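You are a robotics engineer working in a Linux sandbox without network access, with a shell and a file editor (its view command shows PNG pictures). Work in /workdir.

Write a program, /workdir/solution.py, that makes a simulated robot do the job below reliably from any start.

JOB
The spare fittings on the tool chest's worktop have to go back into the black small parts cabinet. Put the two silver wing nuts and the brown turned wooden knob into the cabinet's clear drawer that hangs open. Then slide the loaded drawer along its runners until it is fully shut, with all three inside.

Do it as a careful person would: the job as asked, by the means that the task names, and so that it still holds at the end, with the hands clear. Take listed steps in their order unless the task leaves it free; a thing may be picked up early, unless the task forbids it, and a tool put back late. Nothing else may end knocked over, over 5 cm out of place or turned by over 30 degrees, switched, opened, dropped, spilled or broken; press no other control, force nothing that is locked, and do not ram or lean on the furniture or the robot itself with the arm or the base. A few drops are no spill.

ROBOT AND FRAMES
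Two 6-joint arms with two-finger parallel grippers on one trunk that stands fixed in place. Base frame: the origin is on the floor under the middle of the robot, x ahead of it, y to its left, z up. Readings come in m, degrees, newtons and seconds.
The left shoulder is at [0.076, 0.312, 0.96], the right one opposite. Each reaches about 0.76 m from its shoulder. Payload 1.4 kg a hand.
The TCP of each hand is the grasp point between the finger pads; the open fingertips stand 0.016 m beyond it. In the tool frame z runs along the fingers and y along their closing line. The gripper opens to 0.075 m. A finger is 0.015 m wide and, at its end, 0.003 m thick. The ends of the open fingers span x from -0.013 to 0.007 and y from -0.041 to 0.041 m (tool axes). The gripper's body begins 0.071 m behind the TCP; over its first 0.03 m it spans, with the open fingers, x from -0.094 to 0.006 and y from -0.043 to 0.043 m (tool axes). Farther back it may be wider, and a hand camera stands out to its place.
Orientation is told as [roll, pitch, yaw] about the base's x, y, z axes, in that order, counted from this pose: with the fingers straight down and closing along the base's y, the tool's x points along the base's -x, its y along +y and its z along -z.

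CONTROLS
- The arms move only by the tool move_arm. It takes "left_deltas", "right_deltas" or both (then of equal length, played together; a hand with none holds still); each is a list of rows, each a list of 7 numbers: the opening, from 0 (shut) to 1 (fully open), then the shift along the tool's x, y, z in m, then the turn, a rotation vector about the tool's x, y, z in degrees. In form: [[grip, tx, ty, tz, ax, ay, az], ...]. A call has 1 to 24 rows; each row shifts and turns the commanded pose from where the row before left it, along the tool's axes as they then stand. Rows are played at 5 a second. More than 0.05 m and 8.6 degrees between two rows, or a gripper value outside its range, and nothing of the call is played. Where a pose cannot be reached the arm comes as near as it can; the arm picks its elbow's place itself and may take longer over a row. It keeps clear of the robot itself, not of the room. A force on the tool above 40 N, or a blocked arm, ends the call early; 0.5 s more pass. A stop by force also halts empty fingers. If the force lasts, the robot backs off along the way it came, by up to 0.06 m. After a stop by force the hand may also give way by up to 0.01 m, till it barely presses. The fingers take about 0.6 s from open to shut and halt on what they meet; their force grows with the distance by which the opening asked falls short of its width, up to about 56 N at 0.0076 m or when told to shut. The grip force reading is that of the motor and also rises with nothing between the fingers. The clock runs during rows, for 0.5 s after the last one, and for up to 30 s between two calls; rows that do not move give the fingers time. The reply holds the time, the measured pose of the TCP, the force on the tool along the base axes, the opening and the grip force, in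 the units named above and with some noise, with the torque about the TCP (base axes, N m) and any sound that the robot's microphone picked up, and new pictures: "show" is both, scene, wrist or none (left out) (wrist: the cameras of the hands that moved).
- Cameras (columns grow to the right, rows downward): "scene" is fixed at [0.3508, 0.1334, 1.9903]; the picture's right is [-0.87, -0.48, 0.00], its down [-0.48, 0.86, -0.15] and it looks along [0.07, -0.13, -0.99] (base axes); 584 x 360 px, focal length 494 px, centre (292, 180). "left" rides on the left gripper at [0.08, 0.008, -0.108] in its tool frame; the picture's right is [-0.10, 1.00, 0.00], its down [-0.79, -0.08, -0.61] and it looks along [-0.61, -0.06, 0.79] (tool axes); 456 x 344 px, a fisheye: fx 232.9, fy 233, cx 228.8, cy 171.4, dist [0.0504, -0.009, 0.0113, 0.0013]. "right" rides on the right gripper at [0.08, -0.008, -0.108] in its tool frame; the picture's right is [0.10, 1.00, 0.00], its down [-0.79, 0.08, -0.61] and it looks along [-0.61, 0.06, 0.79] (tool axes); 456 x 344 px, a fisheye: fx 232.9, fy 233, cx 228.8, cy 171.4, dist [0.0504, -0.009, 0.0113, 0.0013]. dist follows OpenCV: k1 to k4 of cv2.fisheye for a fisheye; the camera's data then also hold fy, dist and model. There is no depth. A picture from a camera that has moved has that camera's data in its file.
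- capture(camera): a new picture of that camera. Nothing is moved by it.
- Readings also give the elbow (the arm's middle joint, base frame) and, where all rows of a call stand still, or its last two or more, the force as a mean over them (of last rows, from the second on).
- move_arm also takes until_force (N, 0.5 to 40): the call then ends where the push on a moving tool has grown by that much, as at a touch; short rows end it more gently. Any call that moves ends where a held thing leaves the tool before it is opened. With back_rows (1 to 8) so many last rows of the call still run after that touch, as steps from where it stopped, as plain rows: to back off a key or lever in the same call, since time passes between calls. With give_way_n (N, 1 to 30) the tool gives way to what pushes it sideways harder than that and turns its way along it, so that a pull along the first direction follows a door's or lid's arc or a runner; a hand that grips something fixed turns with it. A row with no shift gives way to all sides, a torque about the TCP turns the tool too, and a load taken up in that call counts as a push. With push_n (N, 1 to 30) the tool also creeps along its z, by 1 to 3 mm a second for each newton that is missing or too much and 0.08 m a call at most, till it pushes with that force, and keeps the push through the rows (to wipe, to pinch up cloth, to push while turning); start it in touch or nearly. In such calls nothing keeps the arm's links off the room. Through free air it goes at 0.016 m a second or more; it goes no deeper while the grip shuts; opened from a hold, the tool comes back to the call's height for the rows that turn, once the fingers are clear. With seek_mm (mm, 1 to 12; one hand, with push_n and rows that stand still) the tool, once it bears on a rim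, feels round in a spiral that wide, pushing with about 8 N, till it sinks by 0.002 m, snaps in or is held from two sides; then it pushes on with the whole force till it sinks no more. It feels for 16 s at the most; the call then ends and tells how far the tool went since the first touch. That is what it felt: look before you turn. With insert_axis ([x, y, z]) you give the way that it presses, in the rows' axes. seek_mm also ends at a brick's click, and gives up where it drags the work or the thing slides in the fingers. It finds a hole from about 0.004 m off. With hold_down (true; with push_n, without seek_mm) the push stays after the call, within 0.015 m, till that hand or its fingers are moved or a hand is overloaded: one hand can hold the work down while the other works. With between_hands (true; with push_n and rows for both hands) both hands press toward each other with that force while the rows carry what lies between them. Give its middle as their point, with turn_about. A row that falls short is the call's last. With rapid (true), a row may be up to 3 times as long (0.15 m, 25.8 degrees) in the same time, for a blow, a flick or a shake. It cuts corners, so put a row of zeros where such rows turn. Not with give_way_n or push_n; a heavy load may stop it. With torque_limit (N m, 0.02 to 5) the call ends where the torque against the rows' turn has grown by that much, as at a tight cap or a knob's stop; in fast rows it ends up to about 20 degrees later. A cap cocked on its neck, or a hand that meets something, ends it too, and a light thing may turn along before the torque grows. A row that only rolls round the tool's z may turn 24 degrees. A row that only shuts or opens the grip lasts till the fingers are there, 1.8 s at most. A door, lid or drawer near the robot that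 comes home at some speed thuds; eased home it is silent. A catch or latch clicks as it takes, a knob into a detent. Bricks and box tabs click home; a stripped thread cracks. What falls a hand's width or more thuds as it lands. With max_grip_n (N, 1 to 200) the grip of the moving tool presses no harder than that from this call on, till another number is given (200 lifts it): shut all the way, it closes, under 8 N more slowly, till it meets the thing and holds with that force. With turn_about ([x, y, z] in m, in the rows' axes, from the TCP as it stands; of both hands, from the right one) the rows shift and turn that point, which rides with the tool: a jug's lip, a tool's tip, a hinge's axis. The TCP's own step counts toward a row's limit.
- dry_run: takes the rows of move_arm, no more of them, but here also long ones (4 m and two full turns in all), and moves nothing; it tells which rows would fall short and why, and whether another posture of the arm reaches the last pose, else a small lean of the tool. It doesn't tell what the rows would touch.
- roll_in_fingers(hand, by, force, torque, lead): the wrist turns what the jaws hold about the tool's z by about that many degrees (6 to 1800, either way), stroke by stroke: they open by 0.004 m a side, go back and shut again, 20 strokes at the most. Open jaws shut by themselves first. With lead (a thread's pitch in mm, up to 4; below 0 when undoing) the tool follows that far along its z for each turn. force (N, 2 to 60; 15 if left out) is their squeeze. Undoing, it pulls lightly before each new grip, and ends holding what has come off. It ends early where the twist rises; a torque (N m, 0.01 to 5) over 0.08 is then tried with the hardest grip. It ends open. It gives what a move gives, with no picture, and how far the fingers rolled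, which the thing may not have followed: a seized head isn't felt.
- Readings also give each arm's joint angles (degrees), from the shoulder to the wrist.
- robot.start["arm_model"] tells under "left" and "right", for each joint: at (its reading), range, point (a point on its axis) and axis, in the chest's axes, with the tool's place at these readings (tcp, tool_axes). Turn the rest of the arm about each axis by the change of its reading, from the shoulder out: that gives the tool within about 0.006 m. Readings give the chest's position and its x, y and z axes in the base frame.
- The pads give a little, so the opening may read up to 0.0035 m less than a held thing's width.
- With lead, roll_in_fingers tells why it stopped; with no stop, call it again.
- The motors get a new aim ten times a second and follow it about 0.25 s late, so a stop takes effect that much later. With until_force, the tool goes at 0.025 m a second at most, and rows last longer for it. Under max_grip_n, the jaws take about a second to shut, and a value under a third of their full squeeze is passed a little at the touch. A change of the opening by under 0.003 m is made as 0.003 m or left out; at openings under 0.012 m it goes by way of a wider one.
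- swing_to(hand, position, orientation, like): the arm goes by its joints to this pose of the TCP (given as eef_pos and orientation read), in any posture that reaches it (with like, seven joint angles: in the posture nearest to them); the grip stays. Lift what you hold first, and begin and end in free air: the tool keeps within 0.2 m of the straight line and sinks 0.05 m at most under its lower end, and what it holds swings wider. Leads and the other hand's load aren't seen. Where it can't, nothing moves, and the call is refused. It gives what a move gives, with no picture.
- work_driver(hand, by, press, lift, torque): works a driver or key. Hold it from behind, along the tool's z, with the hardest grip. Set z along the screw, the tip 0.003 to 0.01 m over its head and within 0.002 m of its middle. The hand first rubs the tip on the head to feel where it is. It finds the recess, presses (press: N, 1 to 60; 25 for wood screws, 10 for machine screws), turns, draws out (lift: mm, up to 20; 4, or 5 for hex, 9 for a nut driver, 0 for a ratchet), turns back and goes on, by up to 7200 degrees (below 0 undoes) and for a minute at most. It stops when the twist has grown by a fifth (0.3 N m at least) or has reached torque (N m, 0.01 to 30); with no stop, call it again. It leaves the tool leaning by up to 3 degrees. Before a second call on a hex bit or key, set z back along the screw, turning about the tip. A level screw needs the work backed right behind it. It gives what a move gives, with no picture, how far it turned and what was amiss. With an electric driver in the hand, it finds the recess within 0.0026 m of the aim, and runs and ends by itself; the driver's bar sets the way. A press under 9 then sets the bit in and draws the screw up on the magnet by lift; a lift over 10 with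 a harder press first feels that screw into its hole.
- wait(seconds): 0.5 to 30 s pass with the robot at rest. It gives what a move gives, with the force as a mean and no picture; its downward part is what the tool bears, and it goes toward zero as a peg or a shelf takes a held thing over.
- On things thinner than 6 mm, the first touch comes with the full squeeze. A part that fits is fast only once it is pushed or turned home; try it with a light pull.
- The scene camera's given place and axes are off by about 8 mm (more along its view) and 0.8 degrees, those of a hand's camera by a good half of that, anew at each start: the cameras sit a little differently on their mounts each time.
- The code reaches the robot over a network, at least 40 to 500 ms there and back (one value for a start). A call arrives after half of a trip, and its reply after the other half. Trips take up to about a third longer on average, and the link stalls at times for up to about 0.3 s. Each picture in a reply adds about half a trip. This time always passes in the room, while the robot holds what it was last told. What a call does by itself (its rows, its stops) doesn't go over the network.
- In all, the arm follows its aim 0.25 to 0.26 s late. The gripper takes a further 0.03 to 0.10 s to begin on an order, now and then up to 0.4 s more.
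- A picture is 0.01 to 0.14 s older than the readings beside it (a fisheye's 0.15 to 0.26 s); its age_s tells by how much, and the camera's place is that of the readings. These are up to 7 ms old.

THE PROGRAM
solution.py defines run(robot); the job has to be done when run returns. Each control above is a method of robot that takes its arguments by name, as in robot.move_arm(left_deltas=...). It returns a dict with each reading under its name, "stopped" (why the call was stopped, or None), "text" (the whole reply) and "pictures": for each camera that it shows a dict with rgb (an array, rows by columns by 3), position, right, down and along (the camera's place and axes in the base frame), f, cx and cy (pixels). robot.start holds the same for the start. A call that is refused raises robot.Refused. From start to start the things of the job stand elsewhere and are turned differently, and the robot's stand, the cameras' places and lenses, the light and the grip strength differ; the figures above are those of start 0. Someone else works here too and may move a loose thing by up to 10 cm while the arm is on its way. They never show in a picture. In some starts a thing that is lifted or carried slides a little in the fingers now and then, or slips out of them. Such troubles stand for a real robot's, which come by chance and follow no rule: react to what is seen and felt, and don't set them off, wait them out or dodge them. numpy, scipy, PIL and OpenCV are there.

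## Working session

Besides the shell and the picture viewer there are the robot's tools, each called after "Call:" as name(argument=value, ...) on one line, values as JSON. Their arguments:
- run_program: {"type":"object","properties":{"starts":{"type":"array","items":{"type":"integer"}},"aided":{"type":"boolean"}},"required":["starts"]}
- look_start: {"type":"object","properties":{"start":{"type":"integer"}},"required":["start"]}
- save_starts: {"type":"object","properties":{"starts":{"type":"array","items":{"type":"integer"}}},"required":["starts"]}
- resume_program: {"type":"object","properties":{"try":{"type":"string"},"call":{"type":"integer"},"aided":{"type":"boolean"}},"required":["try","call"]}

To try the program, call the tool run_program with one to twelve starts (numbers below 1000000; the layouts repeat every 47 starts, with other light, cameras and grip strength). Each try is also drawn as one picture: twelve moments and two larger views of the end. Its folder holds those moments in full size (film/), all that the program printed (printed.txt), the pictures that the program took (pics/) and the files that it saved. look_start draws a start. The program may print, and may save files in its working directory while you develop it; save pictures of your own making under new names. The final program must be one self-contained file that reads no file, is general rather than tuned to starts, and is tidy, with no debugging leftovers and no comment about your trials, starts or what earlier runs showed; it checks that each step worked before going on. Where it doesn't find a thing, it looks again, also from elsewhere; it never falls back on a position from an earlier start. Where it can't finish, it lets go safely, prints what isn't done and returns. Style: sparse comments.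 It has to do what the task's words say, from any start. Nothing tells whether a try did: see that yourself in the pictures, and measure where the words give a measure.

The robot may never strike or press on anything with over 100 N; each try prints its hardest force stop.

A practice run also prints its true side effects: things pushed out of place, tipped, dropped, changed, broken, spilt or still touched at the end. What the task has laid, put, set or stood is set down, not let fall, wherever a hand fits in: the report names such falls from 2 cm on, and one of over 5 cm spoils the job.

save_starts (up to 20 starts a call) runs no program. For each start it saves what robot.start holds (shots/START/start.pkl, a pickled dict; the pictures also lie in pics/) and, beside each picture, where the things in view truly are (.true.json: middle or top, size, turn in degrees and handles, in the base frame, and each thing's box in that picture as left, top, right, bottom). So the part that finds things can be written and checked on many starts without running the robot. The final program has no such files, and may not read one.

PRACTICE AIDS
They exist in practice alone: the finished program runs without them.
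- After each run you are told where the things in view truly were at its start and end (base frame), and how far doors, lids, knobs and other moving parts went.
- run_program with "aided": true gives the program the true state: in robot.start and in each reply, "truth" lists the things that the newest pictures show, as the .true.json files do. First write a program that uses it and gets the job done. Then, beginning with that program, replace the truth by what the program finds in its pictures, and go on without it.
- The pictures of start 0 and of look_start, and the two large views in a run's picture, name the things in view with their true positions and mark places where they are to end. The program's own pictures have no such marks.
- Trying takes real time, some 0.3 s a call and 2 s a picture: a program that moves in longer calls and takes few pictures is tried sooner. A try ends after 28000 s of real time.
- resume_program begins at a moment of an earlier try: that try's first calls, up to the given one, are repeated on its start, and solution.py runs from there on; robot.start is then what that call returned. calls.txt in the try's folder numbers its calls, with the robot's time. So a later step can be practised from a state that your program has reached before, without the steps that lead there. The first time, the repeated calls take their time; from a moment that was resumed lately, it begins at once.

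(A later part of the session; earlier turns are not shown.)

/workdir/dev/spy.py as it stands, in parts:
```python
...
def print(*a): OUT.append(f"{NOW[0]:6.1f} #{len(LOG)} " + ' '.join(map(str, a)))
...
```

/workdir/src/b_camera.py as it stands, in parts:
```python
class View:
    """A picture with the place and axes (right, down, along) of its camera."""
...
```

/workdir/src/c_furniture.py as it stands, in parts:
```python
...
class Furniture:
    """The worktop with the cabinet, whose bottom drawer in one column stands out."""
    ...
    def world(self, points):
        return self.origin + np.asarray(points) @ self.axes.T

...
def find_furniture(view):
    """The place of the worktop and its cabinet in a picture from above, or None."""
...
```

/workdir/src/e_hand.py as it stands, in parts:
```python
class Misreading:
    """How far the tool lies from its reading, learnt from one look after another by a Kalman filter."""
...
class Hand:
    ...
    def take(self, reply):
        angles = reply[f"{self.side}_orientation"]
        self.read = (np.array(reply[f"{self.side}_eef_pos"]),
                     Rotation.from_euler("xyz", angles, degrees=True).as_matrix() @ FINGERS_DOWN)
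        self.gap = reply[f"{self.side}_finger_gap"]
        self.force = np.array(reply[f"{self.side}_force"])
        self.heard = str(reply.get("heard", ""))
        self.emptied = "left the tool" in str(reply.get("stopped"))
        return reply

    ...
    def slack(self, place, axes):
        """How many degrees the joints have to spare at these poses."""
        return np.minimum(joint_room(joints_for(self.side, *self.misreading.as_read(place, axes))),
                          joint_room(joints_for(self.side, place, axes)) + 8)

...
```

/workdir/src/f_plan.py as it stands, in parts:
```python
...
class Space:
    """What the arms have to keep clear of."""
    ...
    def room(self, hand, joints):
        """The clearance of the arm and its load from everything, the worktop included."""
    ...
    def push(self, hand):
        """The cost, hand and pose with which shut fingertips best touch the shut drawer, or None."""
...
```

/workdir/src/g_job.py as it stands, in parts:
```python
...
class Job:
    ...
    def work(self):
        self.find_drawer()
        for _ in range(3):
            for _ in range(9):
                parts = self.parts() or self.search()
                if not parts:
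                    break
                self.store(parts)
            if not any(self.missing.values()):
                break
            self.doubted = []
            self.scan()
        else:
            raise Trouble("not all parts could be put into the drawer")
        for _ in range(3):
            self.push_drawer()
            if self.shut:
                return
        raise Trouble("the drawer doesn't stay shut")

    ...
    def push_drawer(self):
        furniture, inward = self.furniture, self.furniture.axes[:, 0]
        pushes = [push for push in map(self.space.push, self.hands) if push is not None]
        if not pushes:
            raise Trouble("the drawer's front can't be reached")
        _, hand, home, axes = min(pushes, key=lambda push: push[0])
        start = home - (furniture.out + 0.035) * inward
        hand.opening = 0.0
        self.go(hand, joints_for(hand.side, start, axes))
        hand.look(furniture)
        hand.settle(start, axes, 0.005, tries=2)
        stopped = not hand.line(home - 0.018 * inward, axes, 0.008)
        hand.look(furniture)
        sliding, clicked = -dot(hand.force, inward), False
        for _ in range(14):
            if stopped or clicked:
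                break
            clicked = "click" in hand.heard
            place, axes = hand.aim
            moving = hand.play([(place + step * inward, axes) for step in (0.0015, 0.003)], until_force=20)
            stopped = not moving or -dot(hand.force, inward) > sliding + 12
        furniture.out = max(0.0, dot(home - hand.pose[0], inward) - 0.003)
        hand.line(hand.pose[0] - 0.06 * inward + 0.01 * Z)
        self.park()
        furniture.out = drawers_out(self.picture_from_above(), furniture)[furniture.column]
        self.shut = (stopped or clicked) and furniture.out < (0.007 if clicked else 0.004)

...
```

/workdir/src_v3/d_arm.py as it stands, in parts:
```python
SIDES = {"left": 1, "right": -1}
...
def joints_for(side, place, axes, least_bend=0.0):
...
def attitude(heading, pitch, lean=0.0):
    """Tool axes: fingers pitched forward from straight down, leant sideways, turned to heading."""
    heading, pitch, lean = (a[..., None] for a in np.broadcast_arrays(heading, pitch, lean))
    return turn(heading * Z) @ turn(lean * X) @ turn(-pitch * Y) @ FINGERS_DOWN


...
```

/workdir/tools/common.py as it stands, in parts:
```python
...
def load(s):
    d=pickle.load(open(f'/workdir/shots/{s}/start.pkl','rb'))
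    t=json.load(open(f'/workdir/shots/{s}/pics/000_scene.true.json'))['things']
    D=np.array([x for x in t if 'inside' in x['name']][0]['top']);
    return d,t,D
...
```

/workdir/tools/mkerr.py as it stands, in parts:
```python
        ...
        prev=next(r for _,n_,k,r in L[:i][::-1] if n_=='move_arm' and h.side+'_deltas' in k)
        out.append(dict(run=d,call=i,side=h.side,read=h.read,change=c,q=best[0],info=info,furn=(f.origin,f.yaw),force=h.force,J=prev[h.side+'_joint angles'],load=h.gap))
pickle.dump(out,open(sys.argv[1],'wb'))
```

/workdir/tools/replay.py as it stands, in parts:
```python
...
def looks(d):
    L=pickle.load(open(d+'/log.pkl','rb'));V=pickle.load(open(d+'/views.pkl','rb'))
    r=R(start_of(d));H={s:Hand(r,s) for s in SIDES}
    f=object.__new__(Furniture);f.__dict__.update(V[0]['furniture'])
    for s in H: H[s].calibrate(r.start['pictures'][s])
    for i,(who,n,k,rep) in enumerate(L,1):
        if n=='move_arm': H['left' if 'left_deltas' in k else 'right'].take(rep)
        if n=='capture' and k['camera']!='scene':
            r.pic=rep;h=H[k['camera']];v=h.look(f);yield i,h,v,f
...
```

Call:
run_program(starts=[1001,1012,1023,1034,1045,1056], aided=false)

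```text
start 1001: the program ran to its end; ended at 167 s after 79 calls; force stops 0; side effects: none; picture: runs/019_start1001/film.png
truly, at the start (base frame, m): wing nut middle [0.408, 0.267, 0.88], turned -20.0 degrees; bottom right small parts cabinet drawer inside top [0.717, -0.009, 0.882], turned -90.0 degrees; wing nut middle [0.521, 0.25, 0.88], turned -107.0 degrees; turned wooden knob middle [0.585, 0.11, 0.889], turned -93.0 degrees; bottom right small parts cabinet drawer middle [0.716, -0.009, 0.93], slid to 0.1248 (shut 0.0, open 0.125); ruler middle [0.28, 0.52, 0.851], turned 0.0 degrees; sanding block middle [0.22, 0.59, 0.865], turned -10.0 degrees; wood shaving middle [0.335, 0.7, 0.852], turned 18.0 degrees; wax tin lid middle [0.42, 0.63, 0.881], turned -90.0 degrees; wax tin middle [0.42, 0.63, 0.866], turned -90.0 degrees; wood shaving middle [0.159, 0.667, 0.853], turned 39.0 degrees; walnut panel middle [0.2, 0.81, 0.861], turned -93.0 degrees; pencil middle [0.295, 0.85, 0.854], turned -86.0 degrees; eraser middle [0.45, 0.345, 0.876], turned -90.0 degrees; oil bottle middle [0.51, 0.77, 0.929], turned -90.0 degrees; oil bottle cap middle [0.51, 0.77, 1.003], turned -90.0 degrees
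truly, at the end (base frame, m): wing nut middle [0.738, -0.034, 0.887], turned 129.0 degrees; bottom right small parts cabinet drawer inside top [0.717, -0.009, 0.882], turned -90.0 degrees; wing nut middle [0.697, -0.031, 0.887], turned -77.0 degrees; turned wooden knob middle [0.769, -0.037, 0.901], turned -84.0 degrees; bottom right small parts cabinet drawer middle [0.716, -0.009, 0.93], slid to 0.1248 (shut 0.0, open 0.125); ruler middle [0.28, 0.52, 0.851], turned 0.0 degrees; eraser middle [0.45, 0.345, 0.876], turned -90.0 degrees; wax tin lid middle [0.42, 0.63, 0.881], turned -90.0 degrees; wax tin middle [0.42, 0.63, 0.866], turned -90.0 degrees; walnut panel middle [0.2, 0.81, 0.861], turned -93.0 degrees; oil bottle cap middle [0.51, 0.77, 1.003], turned -90.0 degrees
truly, parts that move: bottom right small parts cabinet drawer slides from 0 (shut) to 125 (open) mm: 124.8 at the start, 124.7 to 124.8 on the way, 124.8 at the end; top left small parts cabinet drawer slides from 0 (shut) to 125 (open) mm: 0 at the start, 0 to 0 on the way, 0 at the end; top tool chest drawer slides from 0 (shut) to 445 (open) mm: 0 at the start, 0 to 0 on the way, 0 at the end; top middle small parts cabinet drawer slides from 0 (shut) to 125 (open) mm: 0 at the start, 0 to 0 on the way, 0 at the end; bottom left small parts cabinet drawer slides from 0 (shut) to 125 (open) mm: 0 at the start, 0 to 0 on the way, 0 at the end; bottom middle small parts cabinet drawer slides from 0 (shut) to 125 (open) mm: 0 at the start, 0 to 0 on the way, 0 at the end; top right small parts cabinet drawer slides from 0 (shut) to 125 (open) mm: 0 at the start, 0 to 0 on the way, 0 at the end; second tool chest drawer slides from 0 (shut) to 445 (open) mm: 0 at the start, 0 to 0 on the way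, 0 at the end
Trying again: the knob isn't where it was seen.
Not done: the drawer's front can't be reached. Outside the drawer: 0 wing nut(s) and 0 knob; the drawer isn't shut.

start 1012: the program ran to its end; ended at 164 s after 86 calls; force stops 0; side effects: none; picture: runs/019_start1012/film.png
truly, at the start (base frame, m): wing nut middle [0.606, 0.158, 0.88], turned 113.0 degrees; bottom right small parts cabinet drawer inside top [0.717, -0.009, 0.882], turned -90.0 degrees; turned wooden knob middle [0.416, -0.032, 0.889], turned -177.0 degrees; bottom right small parts cabinet drawer middle [0.716, -0.009, 0.93], slid to 0.1248 (shut 0.0, open 0.125); eraser middle [0.407, 0.3, 0.876], turned -90.0 degrees; ruler middle [0.28, 0.52, 0.851], turned 0.0 degrees; sanding block middle [0.22, 0.59, 0.865], turned -10.0 degrees; wax tin lid middle [0.42, 0.63, 0.881], turned -90.0 degrees; wax tin middle [0.42, 0.63, 0.866], turned -90.0 degrees; top tool chest drawer middle [0.576, 0.12, 0.744], slid to 0.0 (shut 0.0, open 0.445); second tool chest drawer middle [0.576, 0.12, 0.609], slid to 0.0 (shut 0.0, open 0.445)
truly, at the end (base frame, m): wing nut middle [0.853, 0.017, 0.887], turned 1.0 degrees; bottom right small parts cabinet drawer inside top [0.842, -0.009, 0.882], turned -90.0 degrees; turned wooden knob middle [0.889, 0.026, 0.901], turned 154.0 degrees; bottom right small parts cabinet drawer middle [0.84, -0.009, 0.93], slid to -0.0 (shut 0.0, open 0.125); ruler middle [0.28, 0.52, 0.851], turned 0.0 degrees; sanding block middle [0.22, 0.59, 0.865], turned -10.0 degrees; eraser middle [0.407, 0.3, 0.876], turned -90.0 degrees; wax tin lid middle [0.42, 0.63, 0.881], turned -90.0 degrees; wax tin middle [0.42, 0.63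, 0.866], turned -90.0 degrees; oil bottle cap middle [0.51, 0.77, 1.003], turned -90.0 degrees; oil bottle middle [0.51, 0.77, 0.929], turned -90.0 degrees
truly, parts that move: bottom right small parts cabinet drawer slides from 0 (shut) to 125 (open) mm: 124.8 at the start, -0 to 124.8 on the way, -0 at the end; top tool chest drawer slides from 0 (shut) to 445 (open) mm: 0 at the start, 0 to 0 on the way, 0 at the end; second tool chest drawer slides from 0 (shut) to 445 (open) mm: 0 at the start, 0 to 0 on the way, 0 at the end; top left small parts cabinet drawer slides from 0 (shut) to 125 (open) mm: 0 at the start, 0 to 0 on the way, 0 at the end; top middle small parts cabinet drawer slides from 0 (shut) to 125 (open) mm: 0 at the start, 0 to 0 on the way, 0 at the end; bottom left small parts cabinet drawer slides from 0 (shut) to 125 (open) mm: 0 at the start, 0 to 0 on the way, 0 at the end; bottom middle small parts cabinet drawer slides from 0 (shut) to 125 (open) mm: 0 at the start, 0 to 0 on the way, 0 at the end; top right small parts cabinet drawer slides from 0 (shut) to 125 (open) mm: 0 at the start, 0 to 0 on the way, 0 at the end
Done: the wing nuts and the knob are in the drawer, and it is shut.

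start 1023: the program ran to its end; ended at 223 s after 92 calls; force stops 0; side effects: none; picture: runs/019_start1023/film.png
truly, at the start (base frame, m): wing nut middle [0.548, 0.183, 0.88], turned -146.0 degrees; bottom right small parts cabinet drawer inside top [0.667, -0.009, 0.882], turned -90.0 degrees; wing nut middle [0.386, 0.042, 0.88], turned 151.0 degrees; turned wooden knob middle [0.46, 0.006, 0.889], turned -92.0 degrees; bottom right small parts cabinet drawer middle [0.666, -0.009, 0.93], slid to 0.1248 (shut 0.0, open 0.125); ruler middle [0.23, 0.52, 0.851], turned 0.0 degrees; sanding block middle [0.17, 0.59, 0.865], turned -10.0 degrees; wax tin lid middle [0.37, 0.63, 0.881], turned -90.0 degrees; wax tin middle [0.37, 0.63, 0.866], turned -90.0 degrees; wood shaving middle [0.109, 0.667, 0.853], turned 39.0 degrees; wood shaving middle [0.285, 0.7, 0.852], turned 18.0 degrees; eraser middle [0.4, 0.235, 0.876], turned -90.0 degrees; oil bottle cap middle [0.46, 0.77, 1.003], turned -90.0 degrees; walnut panel middle [0.15, 0.81, 0.861], turned -93.0 degrees; oil bottle middle [0.46, 0.77, 0.929], turned -90.0 degrees; pencil middle [0.245, 0.85, 0.854], turned -86.0 degrees
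truly, at the end (base frame, m): wing nut middle [0.743, -0.026, 0.888], turned 136.0 degrees; bottom right small parts cabinet drawer inside top [0.792, -0.009, 0.882], turned -90.0 degrees; wing nut middle [0.798, -0.014, 0.888], turned -120.0 degrees; turned wooden knob middle [0.839, -0.035, 0.901], turned 42.0 degrees; bottom right small parts cabinet drawer middle [0.79, -0.009, 0.93], slid to -0.0 (shut 0.0, open 0.125); ruler middle [0.23, 0.52, 0.851], turned 0.0 degrees; wax tin lid middle [0.37, 0.63, 0.881], turned -90.0 degrees; wax tin middle [0.37, 0.63, 0.866], turned -90.0 degrees; eraser middle [0.4, 0.235, 0.876], turned -90.0 degrees; oil bottle cap middle [0.46, 0.77, 1.003], turned -90.0 degrees; walnut panel middle [0.15, 0.81, 0.861], turned -93.0 degrees; oil bottle middle [0.46, 0.77, 0.929], turned -90.0 degrees; pencil middle [0.245, 0.85, 0.854], turned -86.0 degrees
truly, parts that move: bottom right small parts cabinet drawer slides from 0 (shut) to 125 (open) mm: 124.8 at the start, -0 to 124.8 on the way, -0 at the end; top tool chest drawer slides from 0 (shut) to 445 (open) mm: 0 at the start, 0 to 0 on the way, 0 at the end; top left small parts cabinet drawer slides from 0 (shut) to 125 (open) mm: 0 at the start, 0 to 0 on the way, 0 at the end; top middle small parts cabinet drawer slides from 0 (shut) to 125 (open) mm: 0 at the start, 0 to 0 on the way, 0 at the end; bottom left small parts cabinet drawer slides from 0 (shut) to 125 (open) mm: 0 at the start, 0 to 0 on the way, 0 at the end; bottom middle small parts cabinet drawer slides from 0 (shut) to 125 (open) mm: 0 at the start, 0 to 0 on the way, 0 at the end; top right small parts cabinet drawer slides from 0 (shut) to 125 (open) mm: 0 at the start, 0 to 0 on the way, 0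 at the end; second tool chest drawer slides from 0 (shut) to 445 (open) mm: 0 at the start, 0 to 0 on the way, 0 at the end
Done: the wing nuts and the knob are in the drawer, and it is shut.

start 1034: the program ran to its end; ended at 202 s after 90 calls; force stops 0; side effects: none; picture: runs/019_start1034/film.png
truly, at the start (base frame, m): wing nut middle [0.471, 0.19, 0.88], turned 103.0 degrees; bottom right small parts cabinet drawer inside top [0.667, -0.009, 0.882], turned -90.0 degrees; wing nut middle [0.357, 0.074, 0.88], turned 71.0 degrees; turned wooden knob middle [0.562, 0.149, 0.889], turned -125.0 degrees; bottom right small parts cabinet drawer middle [0.666, -0.009, 0.93], slid to 0.1248 (shut 0.0, open 0.125); ruler middle [0.23, 0.52, 0.851], turned 0.0 degrees; sanding block middle [0.17, 0.59, 0.865], turned -10.0 degrees; eraser middle [0.359, 0.3, 0.876], turned -90.0 degrees; wax tin lid middle [0.37, 0.63, 0.881], turned -90.0 degrees; wax tin middle [0.37, 0.63, 0.866], turned -90.0 degrees; wood shaving middle [0.109, 0.667, 0.853], turned 39.0 degrees; wood shaving middle [0.285, 0.7, 0.852], turned 18.0 degrees; oil bottle cap middle [0.46, 0.77, 1.003], turned -90.0 degrees; oil bottle middle [0.46, 0.77, 0.929], turned -90.0 degrees; walnut panel middle [0.15, 0.81, 0.861], turned -93.0 degrees; pencil middle [0.245, 0.85, 0.854], turned -86.0 degrees
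truly, at the end (base frame, m): wing nut middle [0.797, -0.017, 0.891], turned 145.0 degrees; wing nut middle [0.782, -0.039, 0.891], turned -66.0 degrees; turned wooden knob middle [0.844, -0.028, 0.897], turned -112.0 degrees; bottom right small parts cabinet drawer middle [0.79, -0.009, 0.93], slid to -0.0 (shut 0.0, open 0.125); ruler middle [0.23, 0.52, 0.851], turned 0.0 degrees; sanding block middle [0.17, 0.59, 0.865], turned -10.0 degrees; eraser middle [0.359, 0.3, 0.876], turned -90.0 degrees; wax tin lid middle [0.37, 0.63, 0.881], turned -90.0 degrees; wax tin middle [0.37, 0.63, 0.866], turned -90.0 degrees; oil bottle middle [0.46, 0.77, 0.929], turned -90.0 degrees
truly, parts that move: bottom right small parts cabinet drawer slides from 0 (shut) to 125 (open) mm: 124.8 at the start, -0 to 124.8 on the way, -0 at the end; top tool chest drawer slides from 0 (shut) to 445 (open) mm: 0 at the start, 0 to 0 on the way, 0 at the end; top left small parts cabinet drawer slides from 0 (shut) to 125 (open) mm: 0 at the start, 0 to 0 on the way, 0 at the end; bottom left small parts cabinet drawer slides from 0 (shut) to 125 (open) mm: 0 at the start, 0 to 0 on the way, 0 at the end; top middle small parts cabinet drawer slides from 0 (shut) to 125 (open) mm: 0 at the start, 0 to 0 on the way, 0 at the end; bottom middle small parts cabinet drawer slides from 0 (shut) to 125 (open) mm: 0 at the start, 0 to 0 on the way, 0 at the end; top right small parts cabinet drawer slides from 0 (shut) to 125 (open) mm: 0 at the start, 0 to 0 on the way, 0 at the end; second tool chest drawer slides from 0 (shut) to 445 (open) mm: 0 at the start, 0 to 0 on the way, 0 at the end
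Done: the wing nuts and the knob are in the drawer, and it is shut.

start 1045: the program ran to its end; ended at 223 s after 97 calls; force stops 0; side effects: none; picture: runs/019_start1045/film.png
truly, at the start (base frame, m): wing nut middle [0.57, 0.042, 0.88], turned -77.0 degrees; bottom right small parts cabinet drawer inside top [0.717, -0.009, 0.882], turned -90.0 degrees; wing nut middle [0.455, -0.103, 0.88], turned 70.0 degrees; turned wooden knob middle [0.688, -0.132, 0.889], turned -175.0 degrees; bottom right small parts cabinet drawer middle [0.716, -0.009, 0.93], slid to 0.1248 (shut 0.0, open 0.125); ruler middle [0.28, 0.52, 0.851], turned 0.0 degrees; eraser middle [0.45, 0.125, 0.876], turned -90.0 degrees; sanding block middle [0.22, 0.59, 0.865], turned -10.0 degrees; wax tin lid middle [0.42, 0.63, 0.881], turned -90.0 degrees; wax tin middle [0.42, 0.63, 0.866], turned -90.0 degrees; top tool chest drawer middle [0.576, 0.12, 0.744], slid to 0.0 (shut 0.0, open 0.445); second tool chest drawer middle [0.576, 0.12, 0.609], slid to 0.0 (shut 0.0, open 0.445)
truly, at the end (base frame, m): wing nut middle [0.83, -0.016, 0.891], turned -24.0 degrees; wing nut middle [0.886, 0.024, 0.887], turned -128.0 degrees; turned wooden knob middle [0.893, 0.014, 0.902], turned -22.0 degrees; bottom right small parts cabinet drawer middle [0.84, -0.009, 0.93], slid to -0.0 (shut 0.0, open 0.125); ruler middle [0.28, 0.52, 0.851], turned 0.0 degrees; wax tin middle [0.42, 0.63, 0.866], turned -90.0 degrees; eraser middle [0.45, 0.125, 0.876], turned -90.0 degrees; oil bottle middle [0.51, 0.77, 0.929], turned -90.0 degrees
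truly, parts that move: bottom right small parts cabinet drawer slides from 0 (shut) to 125 (open) mm: 124.8 at the start, -0 to 124.8 on the way, -0 at the end; top tool chest drawer slides from 0 (shut) to 445 (open) mm: 0 at the start, 0 to 0 on the way, 0 at the end; second tool chest drawer slides from 0 (shut) to 445 (open) mm: 0 at the start, 0 to 0 on the way, 0 at the end; top left small parts cabinet drawer slides from 0 (shut) to 125 (open) mm: 0 at the start, 0 to 0 on the way, 0 at the end; top middle small parts cabinet drawer slides from 0 (shut) to 125 (open) mm: 0 at the start, 0 to 0 on the way, 0 at the end; bottom left small parts cabinet drawer slides from 0 (shut) to 125 (open) mm: 0 at the start, 0 to 0 on the way, 0 at the end; bottom middle small parts cabinet drawer slides from 0 (shut) to 125 (open) mm: 0 at the start, 0 to 0 on the way, 0 at the end; top right small parts cabinet drawer slides from 0 (shut) to 125 (open) mm: 0 at the start, 0 to 0 on the way, 0 at the end
Done: the wing nuts and the knob are in the drawer, and it is shut.

start 1056: the program ran to its end; ended at 186 s after 88 calls; force stops 0; side effects: none; picture: runs/019_start1056/film.png
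truly, at the start (base frame, m): wing nut middle [0.505, 0.216, 0.88], turned -43.0 degrees; bottom right small parts cabinet drawer inside top [0.717, -0.009, 0.882], turned -90.0 degrees; wing nut middle [0.367, 0.123, 0.88], turned -67.0 degrees; turned wooden knob middle [0.559, -0.05, 0.889], turned -109.0 degrees; bottom right small parts cabinet drawer middle [0.716, -0.009, 0.93], slid to 0.1248 (shut 0.0, open 0.125); eraser middle [0.419, 0.3, 0.876], turned -90.0 degrees; ruler middle [0.28, 0.52, 0.851], turned 0.0 degrees; sanding block middle [0.22, 0.59, 0.865], turned -10.0 degrees; wax tin lid middle [0.42, 0.63, 0.881], turned -90.0 degrees; wax tin middle [0.42, 0.63, 0.866], turned -90.0 degrees; top tool chest drawer middle [0.576, 0.12, 0.744], slid to 0.0 (shut 0.0, open 0.445); second tool chest drawer middle [0.576, 0.12, 0.609], slid to 0.0 (shut 0.0, open 0.445)
truly, at the end (base frame, m): wing nut middle [0.864, -0.045, 0.887], turned 48.0 degrees; bottom right small parts cabinet drawer inside top [0.842, -0.009, 0.882], turned -90.0 degrees; wing nut middle [0.873, -0.011, 0.887], turned 179.0 degrees; turned wooden knob middle [0.844, 0.011, 0.901], turned 134.0 degrees; bottom right small parts cabinet drawer middle [0.84, -0.009, 0.93], slid to -0.0 (shut 0.0, open 0.125); ruler middle [0.28, 0.52, 0.851], turned 0.0 degrees; eraser middle [0.419, 0.3, 0.876], turned -90.0 degrees; wax tin lid middle [0.42, 0.63, 0.881], turned -90.0 degrees; wax tin middle [0.42, 0.63, 0.866], turned -90.0 degrees; oil bottle cap middle [0.51, 0.77, 1.003], turned -90.0 degrees
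truly, parts that move: bottom right small parts cabinet drawer slides from 0 (shut) to 125 (open) mm: 124.8 at the start, -0 to 124.8 on the way, -0 at the end; top tool chest drawer slides from 0 (shut) to 445 (open) mm: 0 at the start, 0 to 0 on the way, 0 at the end; second tool chest drawer slides from 0 (shut) to 445 (open) mm: 0 at the start, 0 to 0 on the way, 0 at the end; top left small parts cabinet drawer slides from 0 (shut) to 125 (open) mm: 0 at the start, 0 to 0 on the way, 0 at the end; top middle small parts cabinet drawer slides from 0 (shut) to 125 (open) mm: 0 at the start, 0 to 0 on the way, 0 at the end; bottom left small parts cabinet drawer slides from 0 (shut) to 125 (open) mm: 0 at the start, 0 to 0 on the way, 0 at the end; bottom middle small parts cabinet drawer slides from 0 (shut) to 125 (open) mm: 0 at the start, 0 to 0 on the way, 0 at the end; top right small parts cabinet drawer slides from 0 (shut) to 125 (open) mm: 0 at the start, 0 to 0 on the way, 0 at the end
Done: the wing nuts and the knob are in the drawer, and it is shut.
```

View /workdir/runs/019_start1001/film.png

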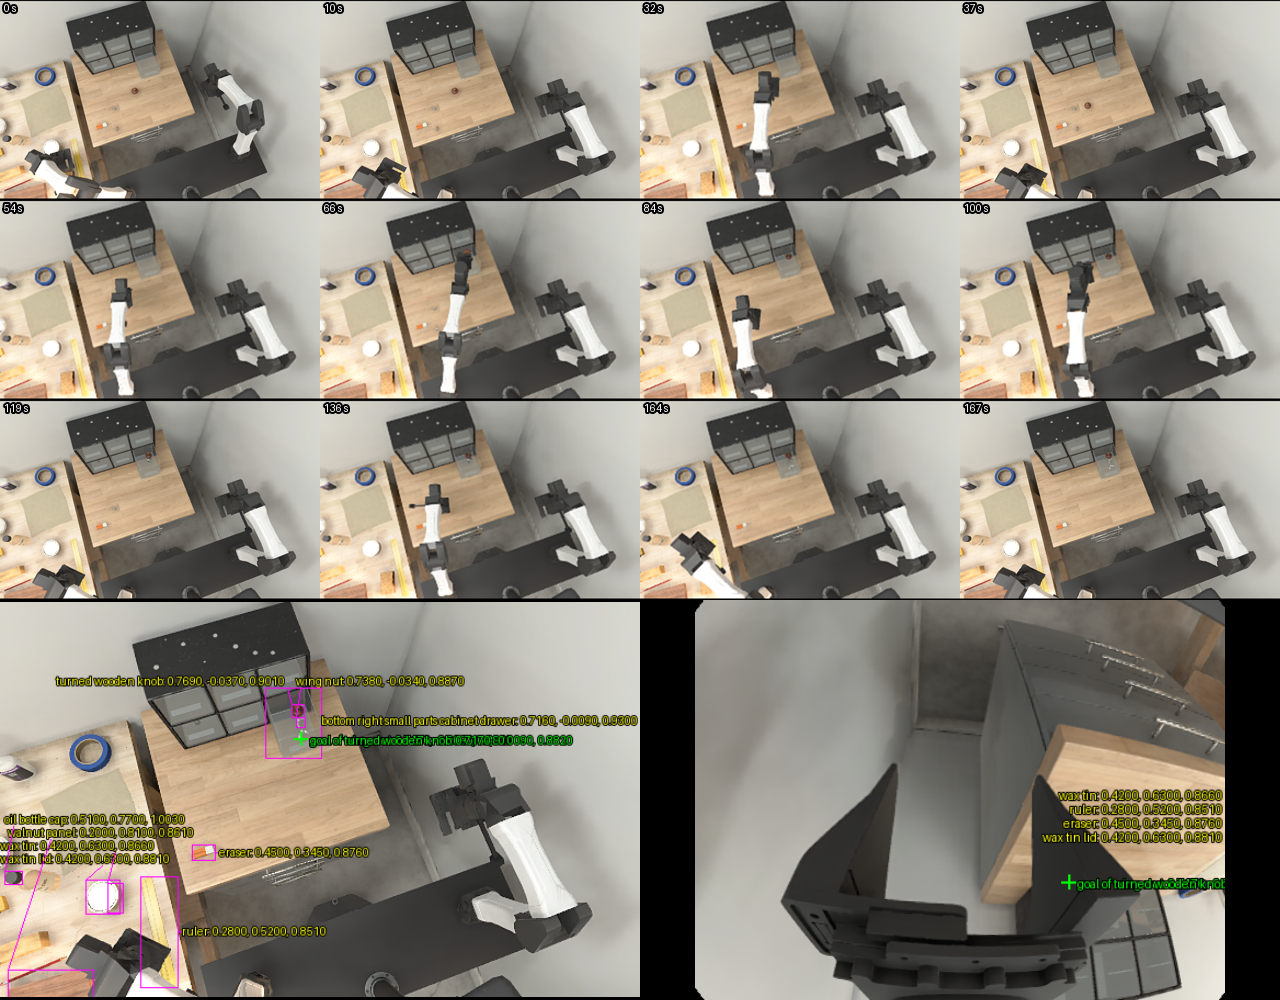

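```bash
cd /workdir; ls runs/019_start1001 runs/019_start1001/pics | head -70; tail -5 runs/019_start1001/calls.txt | cut -c1-300; grep -l . runs/01[5-8]*/out.txt | xargs grep -h "^.*furniture" | cut -c1-110
```

```text
runs/019_start1001:
calls.txt
film
film.png
pics
printed.txt
solution.py

runs/019_start1001/pics:
000_left.json
000_left.png
000_right.json
000_right.png
000_scene.json
000_scene.png
006_scene.json
006_scene.png
009_left.json
009_left.png
011_left.json
011_left.png
017_left.json
017_left.png
022_scene.json
022_scene.png
025_left.json
025_left.png
027_left.json
027_left.png
040_left.json
040_left.png
049_scene.json
049_scene.png
052_left.json
052_left.png
055_left.json
055_left.png
063_left.json
063_left.png
072_scene.json
072_scene.png
076_left.json
076_left.png
080_left.json
080_left.png
089_left.json
089_left.png
100_scene.json
100_scene.png
75 157.0 s move_arm
76 158.9 s move_arm
77 164.5 s move_arm
78 166.8 s move_arm
79 167.0 s capture
  18.8 #7 furniture [777, 169, 870] -0.10867759965127502 -0.129 0.125 [np.float64(1.0), np.float64(1.0)]
  26.2 #10 furniture [760, 119, 870] 0.682916181796986 -0.129 0.125 [np.float64(1.0), np.float64(1.0)]
  19.9 #7 furniture [751, 171, 870] 0.472078637580962 -0.129 0.125 [np.float64(0.9596774193548387), np.float64
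  24.3 #9 furniture [730, 124, 870] 0.6737173637501961 -0.129 0.125 [np.float64(1.0), np.float64(0.98387096774
  27.2 #10 furniture [774, 133, 870] 1.6082283205179575 -0.129 0.125 [np.float64(1.0), np.float64(1.0)]
  25.0 #9 furniture [720, 170, 870] 0.12077984027204458 -0.129 0.125 [np.float64(1.0), np.float64(1.0)]
  29.2 #10 furniture [779, 113, 870] 0.3190034632276376 -0.129 0.125 [np.float64(1.0), np.float64(1.0)]
  28.1 #10 furniture [769, 115, 870] 0.4265588493228729 -0.129 0.125 [np.float64(1.0), np.float64(0.9919354838
  30.8 #10 furniture [782, 119, 870] 1.037067660497084 -0.129 0.125 [np.float64(1.0), np.float64(0.99193548387
  27.8 #10 furniture [764, 123, 870] 0.22642861689038796 -0.129 0.125 [np.float64(0.967741935483871), np.float
  27.8 #10 furniture [769, 115, 870] 0.44924106184131674 -0.129 0.125 [np.float64(1.0), np.float64(0.991935483
  24.9 #9 furniture [711, 177, 870] -0.12243889550859555 -0.129 0.125 [np.float64(1.0), np.float64(1.0)]
  30.4 #10 furniture [782, 119, 870] 1.050818677836876 -0.129 0.125 [np.float64(1.0), np.float64(0.99193548387
  28.3 #9 furniture [730, 116, 870] -0.8035446224792065 -0.129 0.125 [np.float64(1.0), np.float64(1.0)]
```

```bash
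cd /workdir; cat runs/019_start1001/pics/006_scene.json | head -c 600; echo; cat > tools/pushcheck.py <<'EOF'
import sys;sys.path.insert(0,'/workdir/tools')
from replay import *
import json
from PIL import Image
def pic(p):
    d=json.load(open(p+'.json'));d['rgb']=np.array(Image.open(p+'.png').convert('RGB'));return d
class H(Hand):
    def __init__(s,side): s.side=side;s.misreading=Misreading(side)
if __name__=='__main__':
    v=View(pic('runs/019_start1001/pics/006_scene'));f=find_furniture(v);f.column=-0.129;print(f.origin,f.yaw)
    for x in (f.origin[0],0.773,0.78,0.785,0.79,0.8):
      for y,yaw in ((f.origin[1],f.yaw),(0.12,0),(0.17,0)):
        g=Furniture(x,y,yaw);g.column=-0.129;out=[]
        for side in SIDES:
            h=H(side);p=Space(g).push(h)
            out.append(None if p is None else (round(float(p[0]),1),joints_for(side,p[2]+0.006*X,p[3]).round().tolist()))
        print(round(x,3),round(y,3),out)
EOF
OMP_NUM_THREADS=1 python3 tools/pushcheck.py
```

```text
{"position": [0.1952, 0.106, 2.0365], "right": [-0.3173, -0.9483, 0.0], "down": [-0.9093, 0.3043, -0.284], "along": [0.2693, -0.0901, -0.9588], "f": 381.1, "cx": 292.0, "cy": 180.0, "age_s": 0.057}
[0.7912 0.1261 0.87  ] 0.8444959560777066
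0.791 0.126 [None, None]
0.791 0.12 [None, None]
0.791 0.17 [(9.4, [-18.0, 20.0, 22.0, 2.0, 3.0, -0.0]), None]
0.773 0.126 [(8.1, [-21.0, 21.0, 24.0, 1.0, 2.0, -0.0]), (7.1, [20.0, 22.0, 25.0, 1.0, 1.0, -0.0])]
0.773 0.12 [(8.9, [-22.0, 21.0, 23.0, 2.0, 2.0, -0.0]), (4.2, [20.0, 24.0, 29.0, -1.0, 0.0, -0.0])]
0.773 0.17 [(0.8, [-20.0, 27.0, 36.0, -4.0, 10.0, -1.0]), None]
0.78 0.126 [None, None]
0.78 0.12 [None, (9.1, [20.0, 21.0, 23.0, 2.0, 0.0, -0.0])]
0.78 0.17 [(2.3, [-18.0, 26.0, 32.0, -3.0, 3.0, -0.0]), None]
0.785 0.126 [None, None]
0.785 0.12 [None, None]
0.785 0.17 [(4.5, [-18.0, 23.0, 28.0, -1.0, 3.0, -0.0]), None]
0.79 0.126 [None, None]
0.79 0.12 [None, None]
0.79 0.17 [(8.2, [-18.0, 21.0, 23.0, 2.0, 3.0, -0.0]), None]
0.8 0.126 [None, None]
0.8 0.12 [None, None]
0.8 0.17 [None, None]
```

```bash
cd /workdir; cat > /tmp/a.py <<'EOF'
import sys;sys.path.insert(0,'/workdir/tools')
from pushcheck import *
st=pickle.load(open('shots/0/start.pkl','rb'));print([ (j['range']) for j in st['arm_model']['right']['joints']] if 'joints' in st['arm_model']['right'] else st['arm_model']['right'])
for x,y,yaw in ((0.7912,0.1261,0.84),(0.773,0.12,0),(0.773,0.17,0),(0.723,0.17,0),(0.723,0.12,0),(0.79,0.19,1),(0.7,0.1,-1)):
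    f=Furniture(x,y,yaw);f.column=-0.129;o=[]
    for side,sign in SIDES.items():
        h=H(side);h.gap=0.075;h.opening=1;h.load=None
        pose = f.world((-0.3, 0.13 * sign, 0.2)), f.axes @ attitude(-20 * sign, 38)
        J=joints_for(side,*pose);o.append((round(float(h.slack(*pose))),round(float(Space(f).room(h,J)),3),J.round().tolist()))
    print(x,y,o)
import collections
E=[]
for n in list(range(60))+list(range(100,120))+list(range(200,220)):
    try: w=pickle.load(open(f'v/shot{n}.pkl','rb'))
    except Exception: 
        c=glob.glob(f'v/*{n}*.pkl')+glob.glob(f'shots/{n}/*.pkl');print(c);break
EOF
OMP_NUM_THREADS=1 python3 /tmp/a.py; sed -n 1,14p tools/mkset.py
```

```text
{'at': [-0.34, 26.89, 0.0, 93.25, 59.55, 89.66, -0.24], 'range': [[-148.0, 173.0], [-88.0, 118.0], [0.0, 0.0], [2.0, 175.0], [-88.0, 88.0], [2.0, 178.0], [-118.0, 118.0]], 'point': [[0.06, -0.3, -0.0409], [0.08, -0.3001, 0.0], [0.08, -0.3001, 0.0], [0.1994, -0.3008, 0.2354], [0.4414, -0.3022, 0.1643], [0.4813, -0.3025, 0.0905], [0.442, -0.3021, 0.055]], 'axis': [[0.0, 0.0, 1.0], [0.0059, 1.0, 0.0], [0.0, 0.0, 0.0], [0.0059, 1.0, 0.0], [0.0059, 1.0, 0.0], [-1.0, 0.0059, -0.0054], [0.0054, 0.0058, -1.0]], 'slides': [False, False, False, False, False, False, False], 'tcp': [0.3987, -0.3012, -0.0762], 'tool_axes': [[-1.0, 0.0018, -0.0054], [0.0018, 1.0, 0.0058], [0.0054, 0.0058, -1.0]]}
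0.7912 0.1261 [(29, 0.184, [-4.0, 77.0, 61.0, 69.0, -9.0, 12.0]), (-1, 0.154, [36.0, 48.0, 17.0, 84.0, -9.0, 12.0])]
0.773 0.12 [(30, 0.184, [-4.0, 81.0, 65.0, 68.0, -10.0, 12.0]), (12, 0.154, [37.0, 56.0, 30.0, 79.0, -11.0, 14.0])]
0.773 0.17 [(28, 0.184, [4.0, 80.0, 65.0, 70.0, -14.0, 19.0]), (-18, 0.156, [42.0, 39.0, 0.0, 93.0, -13.0, 18.0])]
0.723 0.17 [(29, 0.184, [4.0, 91.0, 77.0, 69.0, -15.0, 20.0]), (13, 0.154, [47.0, 56.0, 31.0, 81.0, -16.0, 22.0])]
0.723 0.12 [(31, 0.184, [-5.0, 92.0, 77.0, 67.0, -9.0, 12.0]), (25, 0.154, [42.0, 68.0, 49.0, 73.0, -13.0, 17.0])]
0.79 0.19 [(27, 0.184, [6.0, 77.0, 60.0, 71.0, -15.0, 20.0]), (-18, 0.165, [42.0, 37.0, 0.0, 91.0, -13.0, 17.0])]
0.7 0.1 [(31, 0.184, [-8.0, 96.0, 81.0, 67.0, -8.0, 10.0]), (27, 0.14, [43.0, 75.0, 58.0, 71.0, -14.0, 19.0])]
['shots/200/start.pkl']
"""v/set.pkl: views with truth (runs' views.pkl, shots, d1)"""
import sys,json,os;sys.path.insert(0,'/workdir/tools')
from flats import *
from multiprocessing import Pool
def slim(v): return {k:x for k,x in v.__dict__.items() if k not in('light','warmth')}
def shot(n):
    cache=f'v/shot{n}.pkl'
    if os.path.exists(cache): return pickle.load(open(cache,'rb'))
    st=pickle.load(open(f'shots/{n}/start.pkl','rb'));T=json.load(open(f'shots/{n}/pics/000_scene.true.json'))['things']
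    v=View(st['pictures']['scene']);D=[x for x in T if 'inside' in x['name']][0]['top']
    f=Furniture(D[0]+0.052,D[1]+0.129,0.);f.column=-0.129
    v=Fit(v,f.edges(v),v.place,np.diag([0.008,0.008,0.012,0.6,0.6,0.6])).view
    for s in SIDES: Hand(R(st),s).hide_in(v)
    w=dict(view=slim(v),furniture=f.__dict__,near=None,truth=T,run=f'shot{n}',call=0,cls='scene');pickle.dump(w,open(cache,'wb'));return w
```

```bash
cd /workdir; cat > /tmp/a.py <<'EOF'
import sys;sys.path.insert(0,'/workdir/tools')
from replay import *
for p in sorted(glob.glob('runs/01[3-8]_*/log.pkl')):
    L=pickle.load(open(p,'rb'))
    P=[(k,r) for who,n,k,r in L if n=='move_arm' and who.split()[1:3]==['play','push_drawer']]
    if not P: P=[(k,r) for who,n,k,r in L if n=='move_arm' and 'until_force' in k]
    if not P: continue
    k,r=P[-1];side='left' if 'left_deltas' in k else 'right'
    fur=[l for l in open(p.replace('log.pkl','out.txt')) if 'furniture' in l][0].split('furniture')[1][:16]
    print(p.split('/')[1],fur,side,len(P),r[side+'_eef_pos'],'bend',r[side+'_joint angles'][3],'F',r[side+'_force'],r.get('heard'),str(r['stopped'])[:30])
EOF
OMP_NUM_THREADS=1 python3 /tmp/a.py
```

```text
013_start12  [772, 120, 870] right 6 [0.7457, -0.0398, 1.0018] bend 53.5 F [-15.9, -5.8, 0.9] None None
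013_start18  [714, 131, 870] left 7 [0.6933, -0.0147, 1.0025] bend 56.5 F [-11.6, 6.3, -0.2] None None
013_start26  [769, 109, 870] left 7 [0.7445, 0.0182, 1.0032] bend 49.4 F [-19.5, 7.3, 0.8] None None
013_start29  [774, 122, 870] left 6 [0.749, 0.02, 0.9987] bend 46.6 F [-14.8, 5.3, 1.3] None None
013_start32  [718, 128, 870] left 7 [0.6941, -0.0121, 1.0068] bend 60.5 F [-11.1, 5.5, 0.5] None None
016_start41  [777, 169, 870] left 7 [0.7609, 0.0718, 0.9798] bend 49.4 F [-12.7, 3.5, 0.5] None None
016_start46  [760, 119, 870] right 6 [0.7606, -0.0403, 0.9839] bend 41.5 F [-3.7, -0.8, 0.1] click stopped in row 2 (right hand):
016_start51  [751, 171, 870] left 6 [0.7473, 0.0671, 0.9988] bend 54.7 F [-18.4, 6.9, 0.6] None None
016_start54  [730, 124, 870] left 7 [0.7003, 0.0152, 0.996] bend 62.2 F [-13.0, 6.0, 0.6] None None
016_start60  [774, 133, 870] left 7 [0.7505, 0.023, 0.9992] bend 46.3 F [-18.5, 6.7, 1.8] None None
016_start78  [720, 170, 870] left 6 [0.707, 0.0361, 0.9845] bend 57.4 F [-9.8, 4.3, 0.0] None None
017_start70  [764, 123, 870] right 6 [0.7475, -0.043, 1.0007] bend 53.5 F [-13.6, -4.9, 0.4] None None
018_start56  [769, 115, 870] right 5 [0.7419, -0.0369, 1.007] bend 56.0 F [-14.2, -4.9, -0.1] None None
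018_start57  [711, 177, 870] left 6 [0.7011, 0.0085, 0.9918] bend 60.2 F [-11.6, 6.4, 0.4] None None
018_start63  [782, 119, 870] right 5 [0.7459, -0.0389, 1.0032] bend 53.7 F [-17.4, -5.9, 0.4] None None
018_start65  [730, 116, 870] left 8 [0.6942, 0.0163, 1.0033] bend 59.9 F [-12.2, 4.2, 1.4] None None
```

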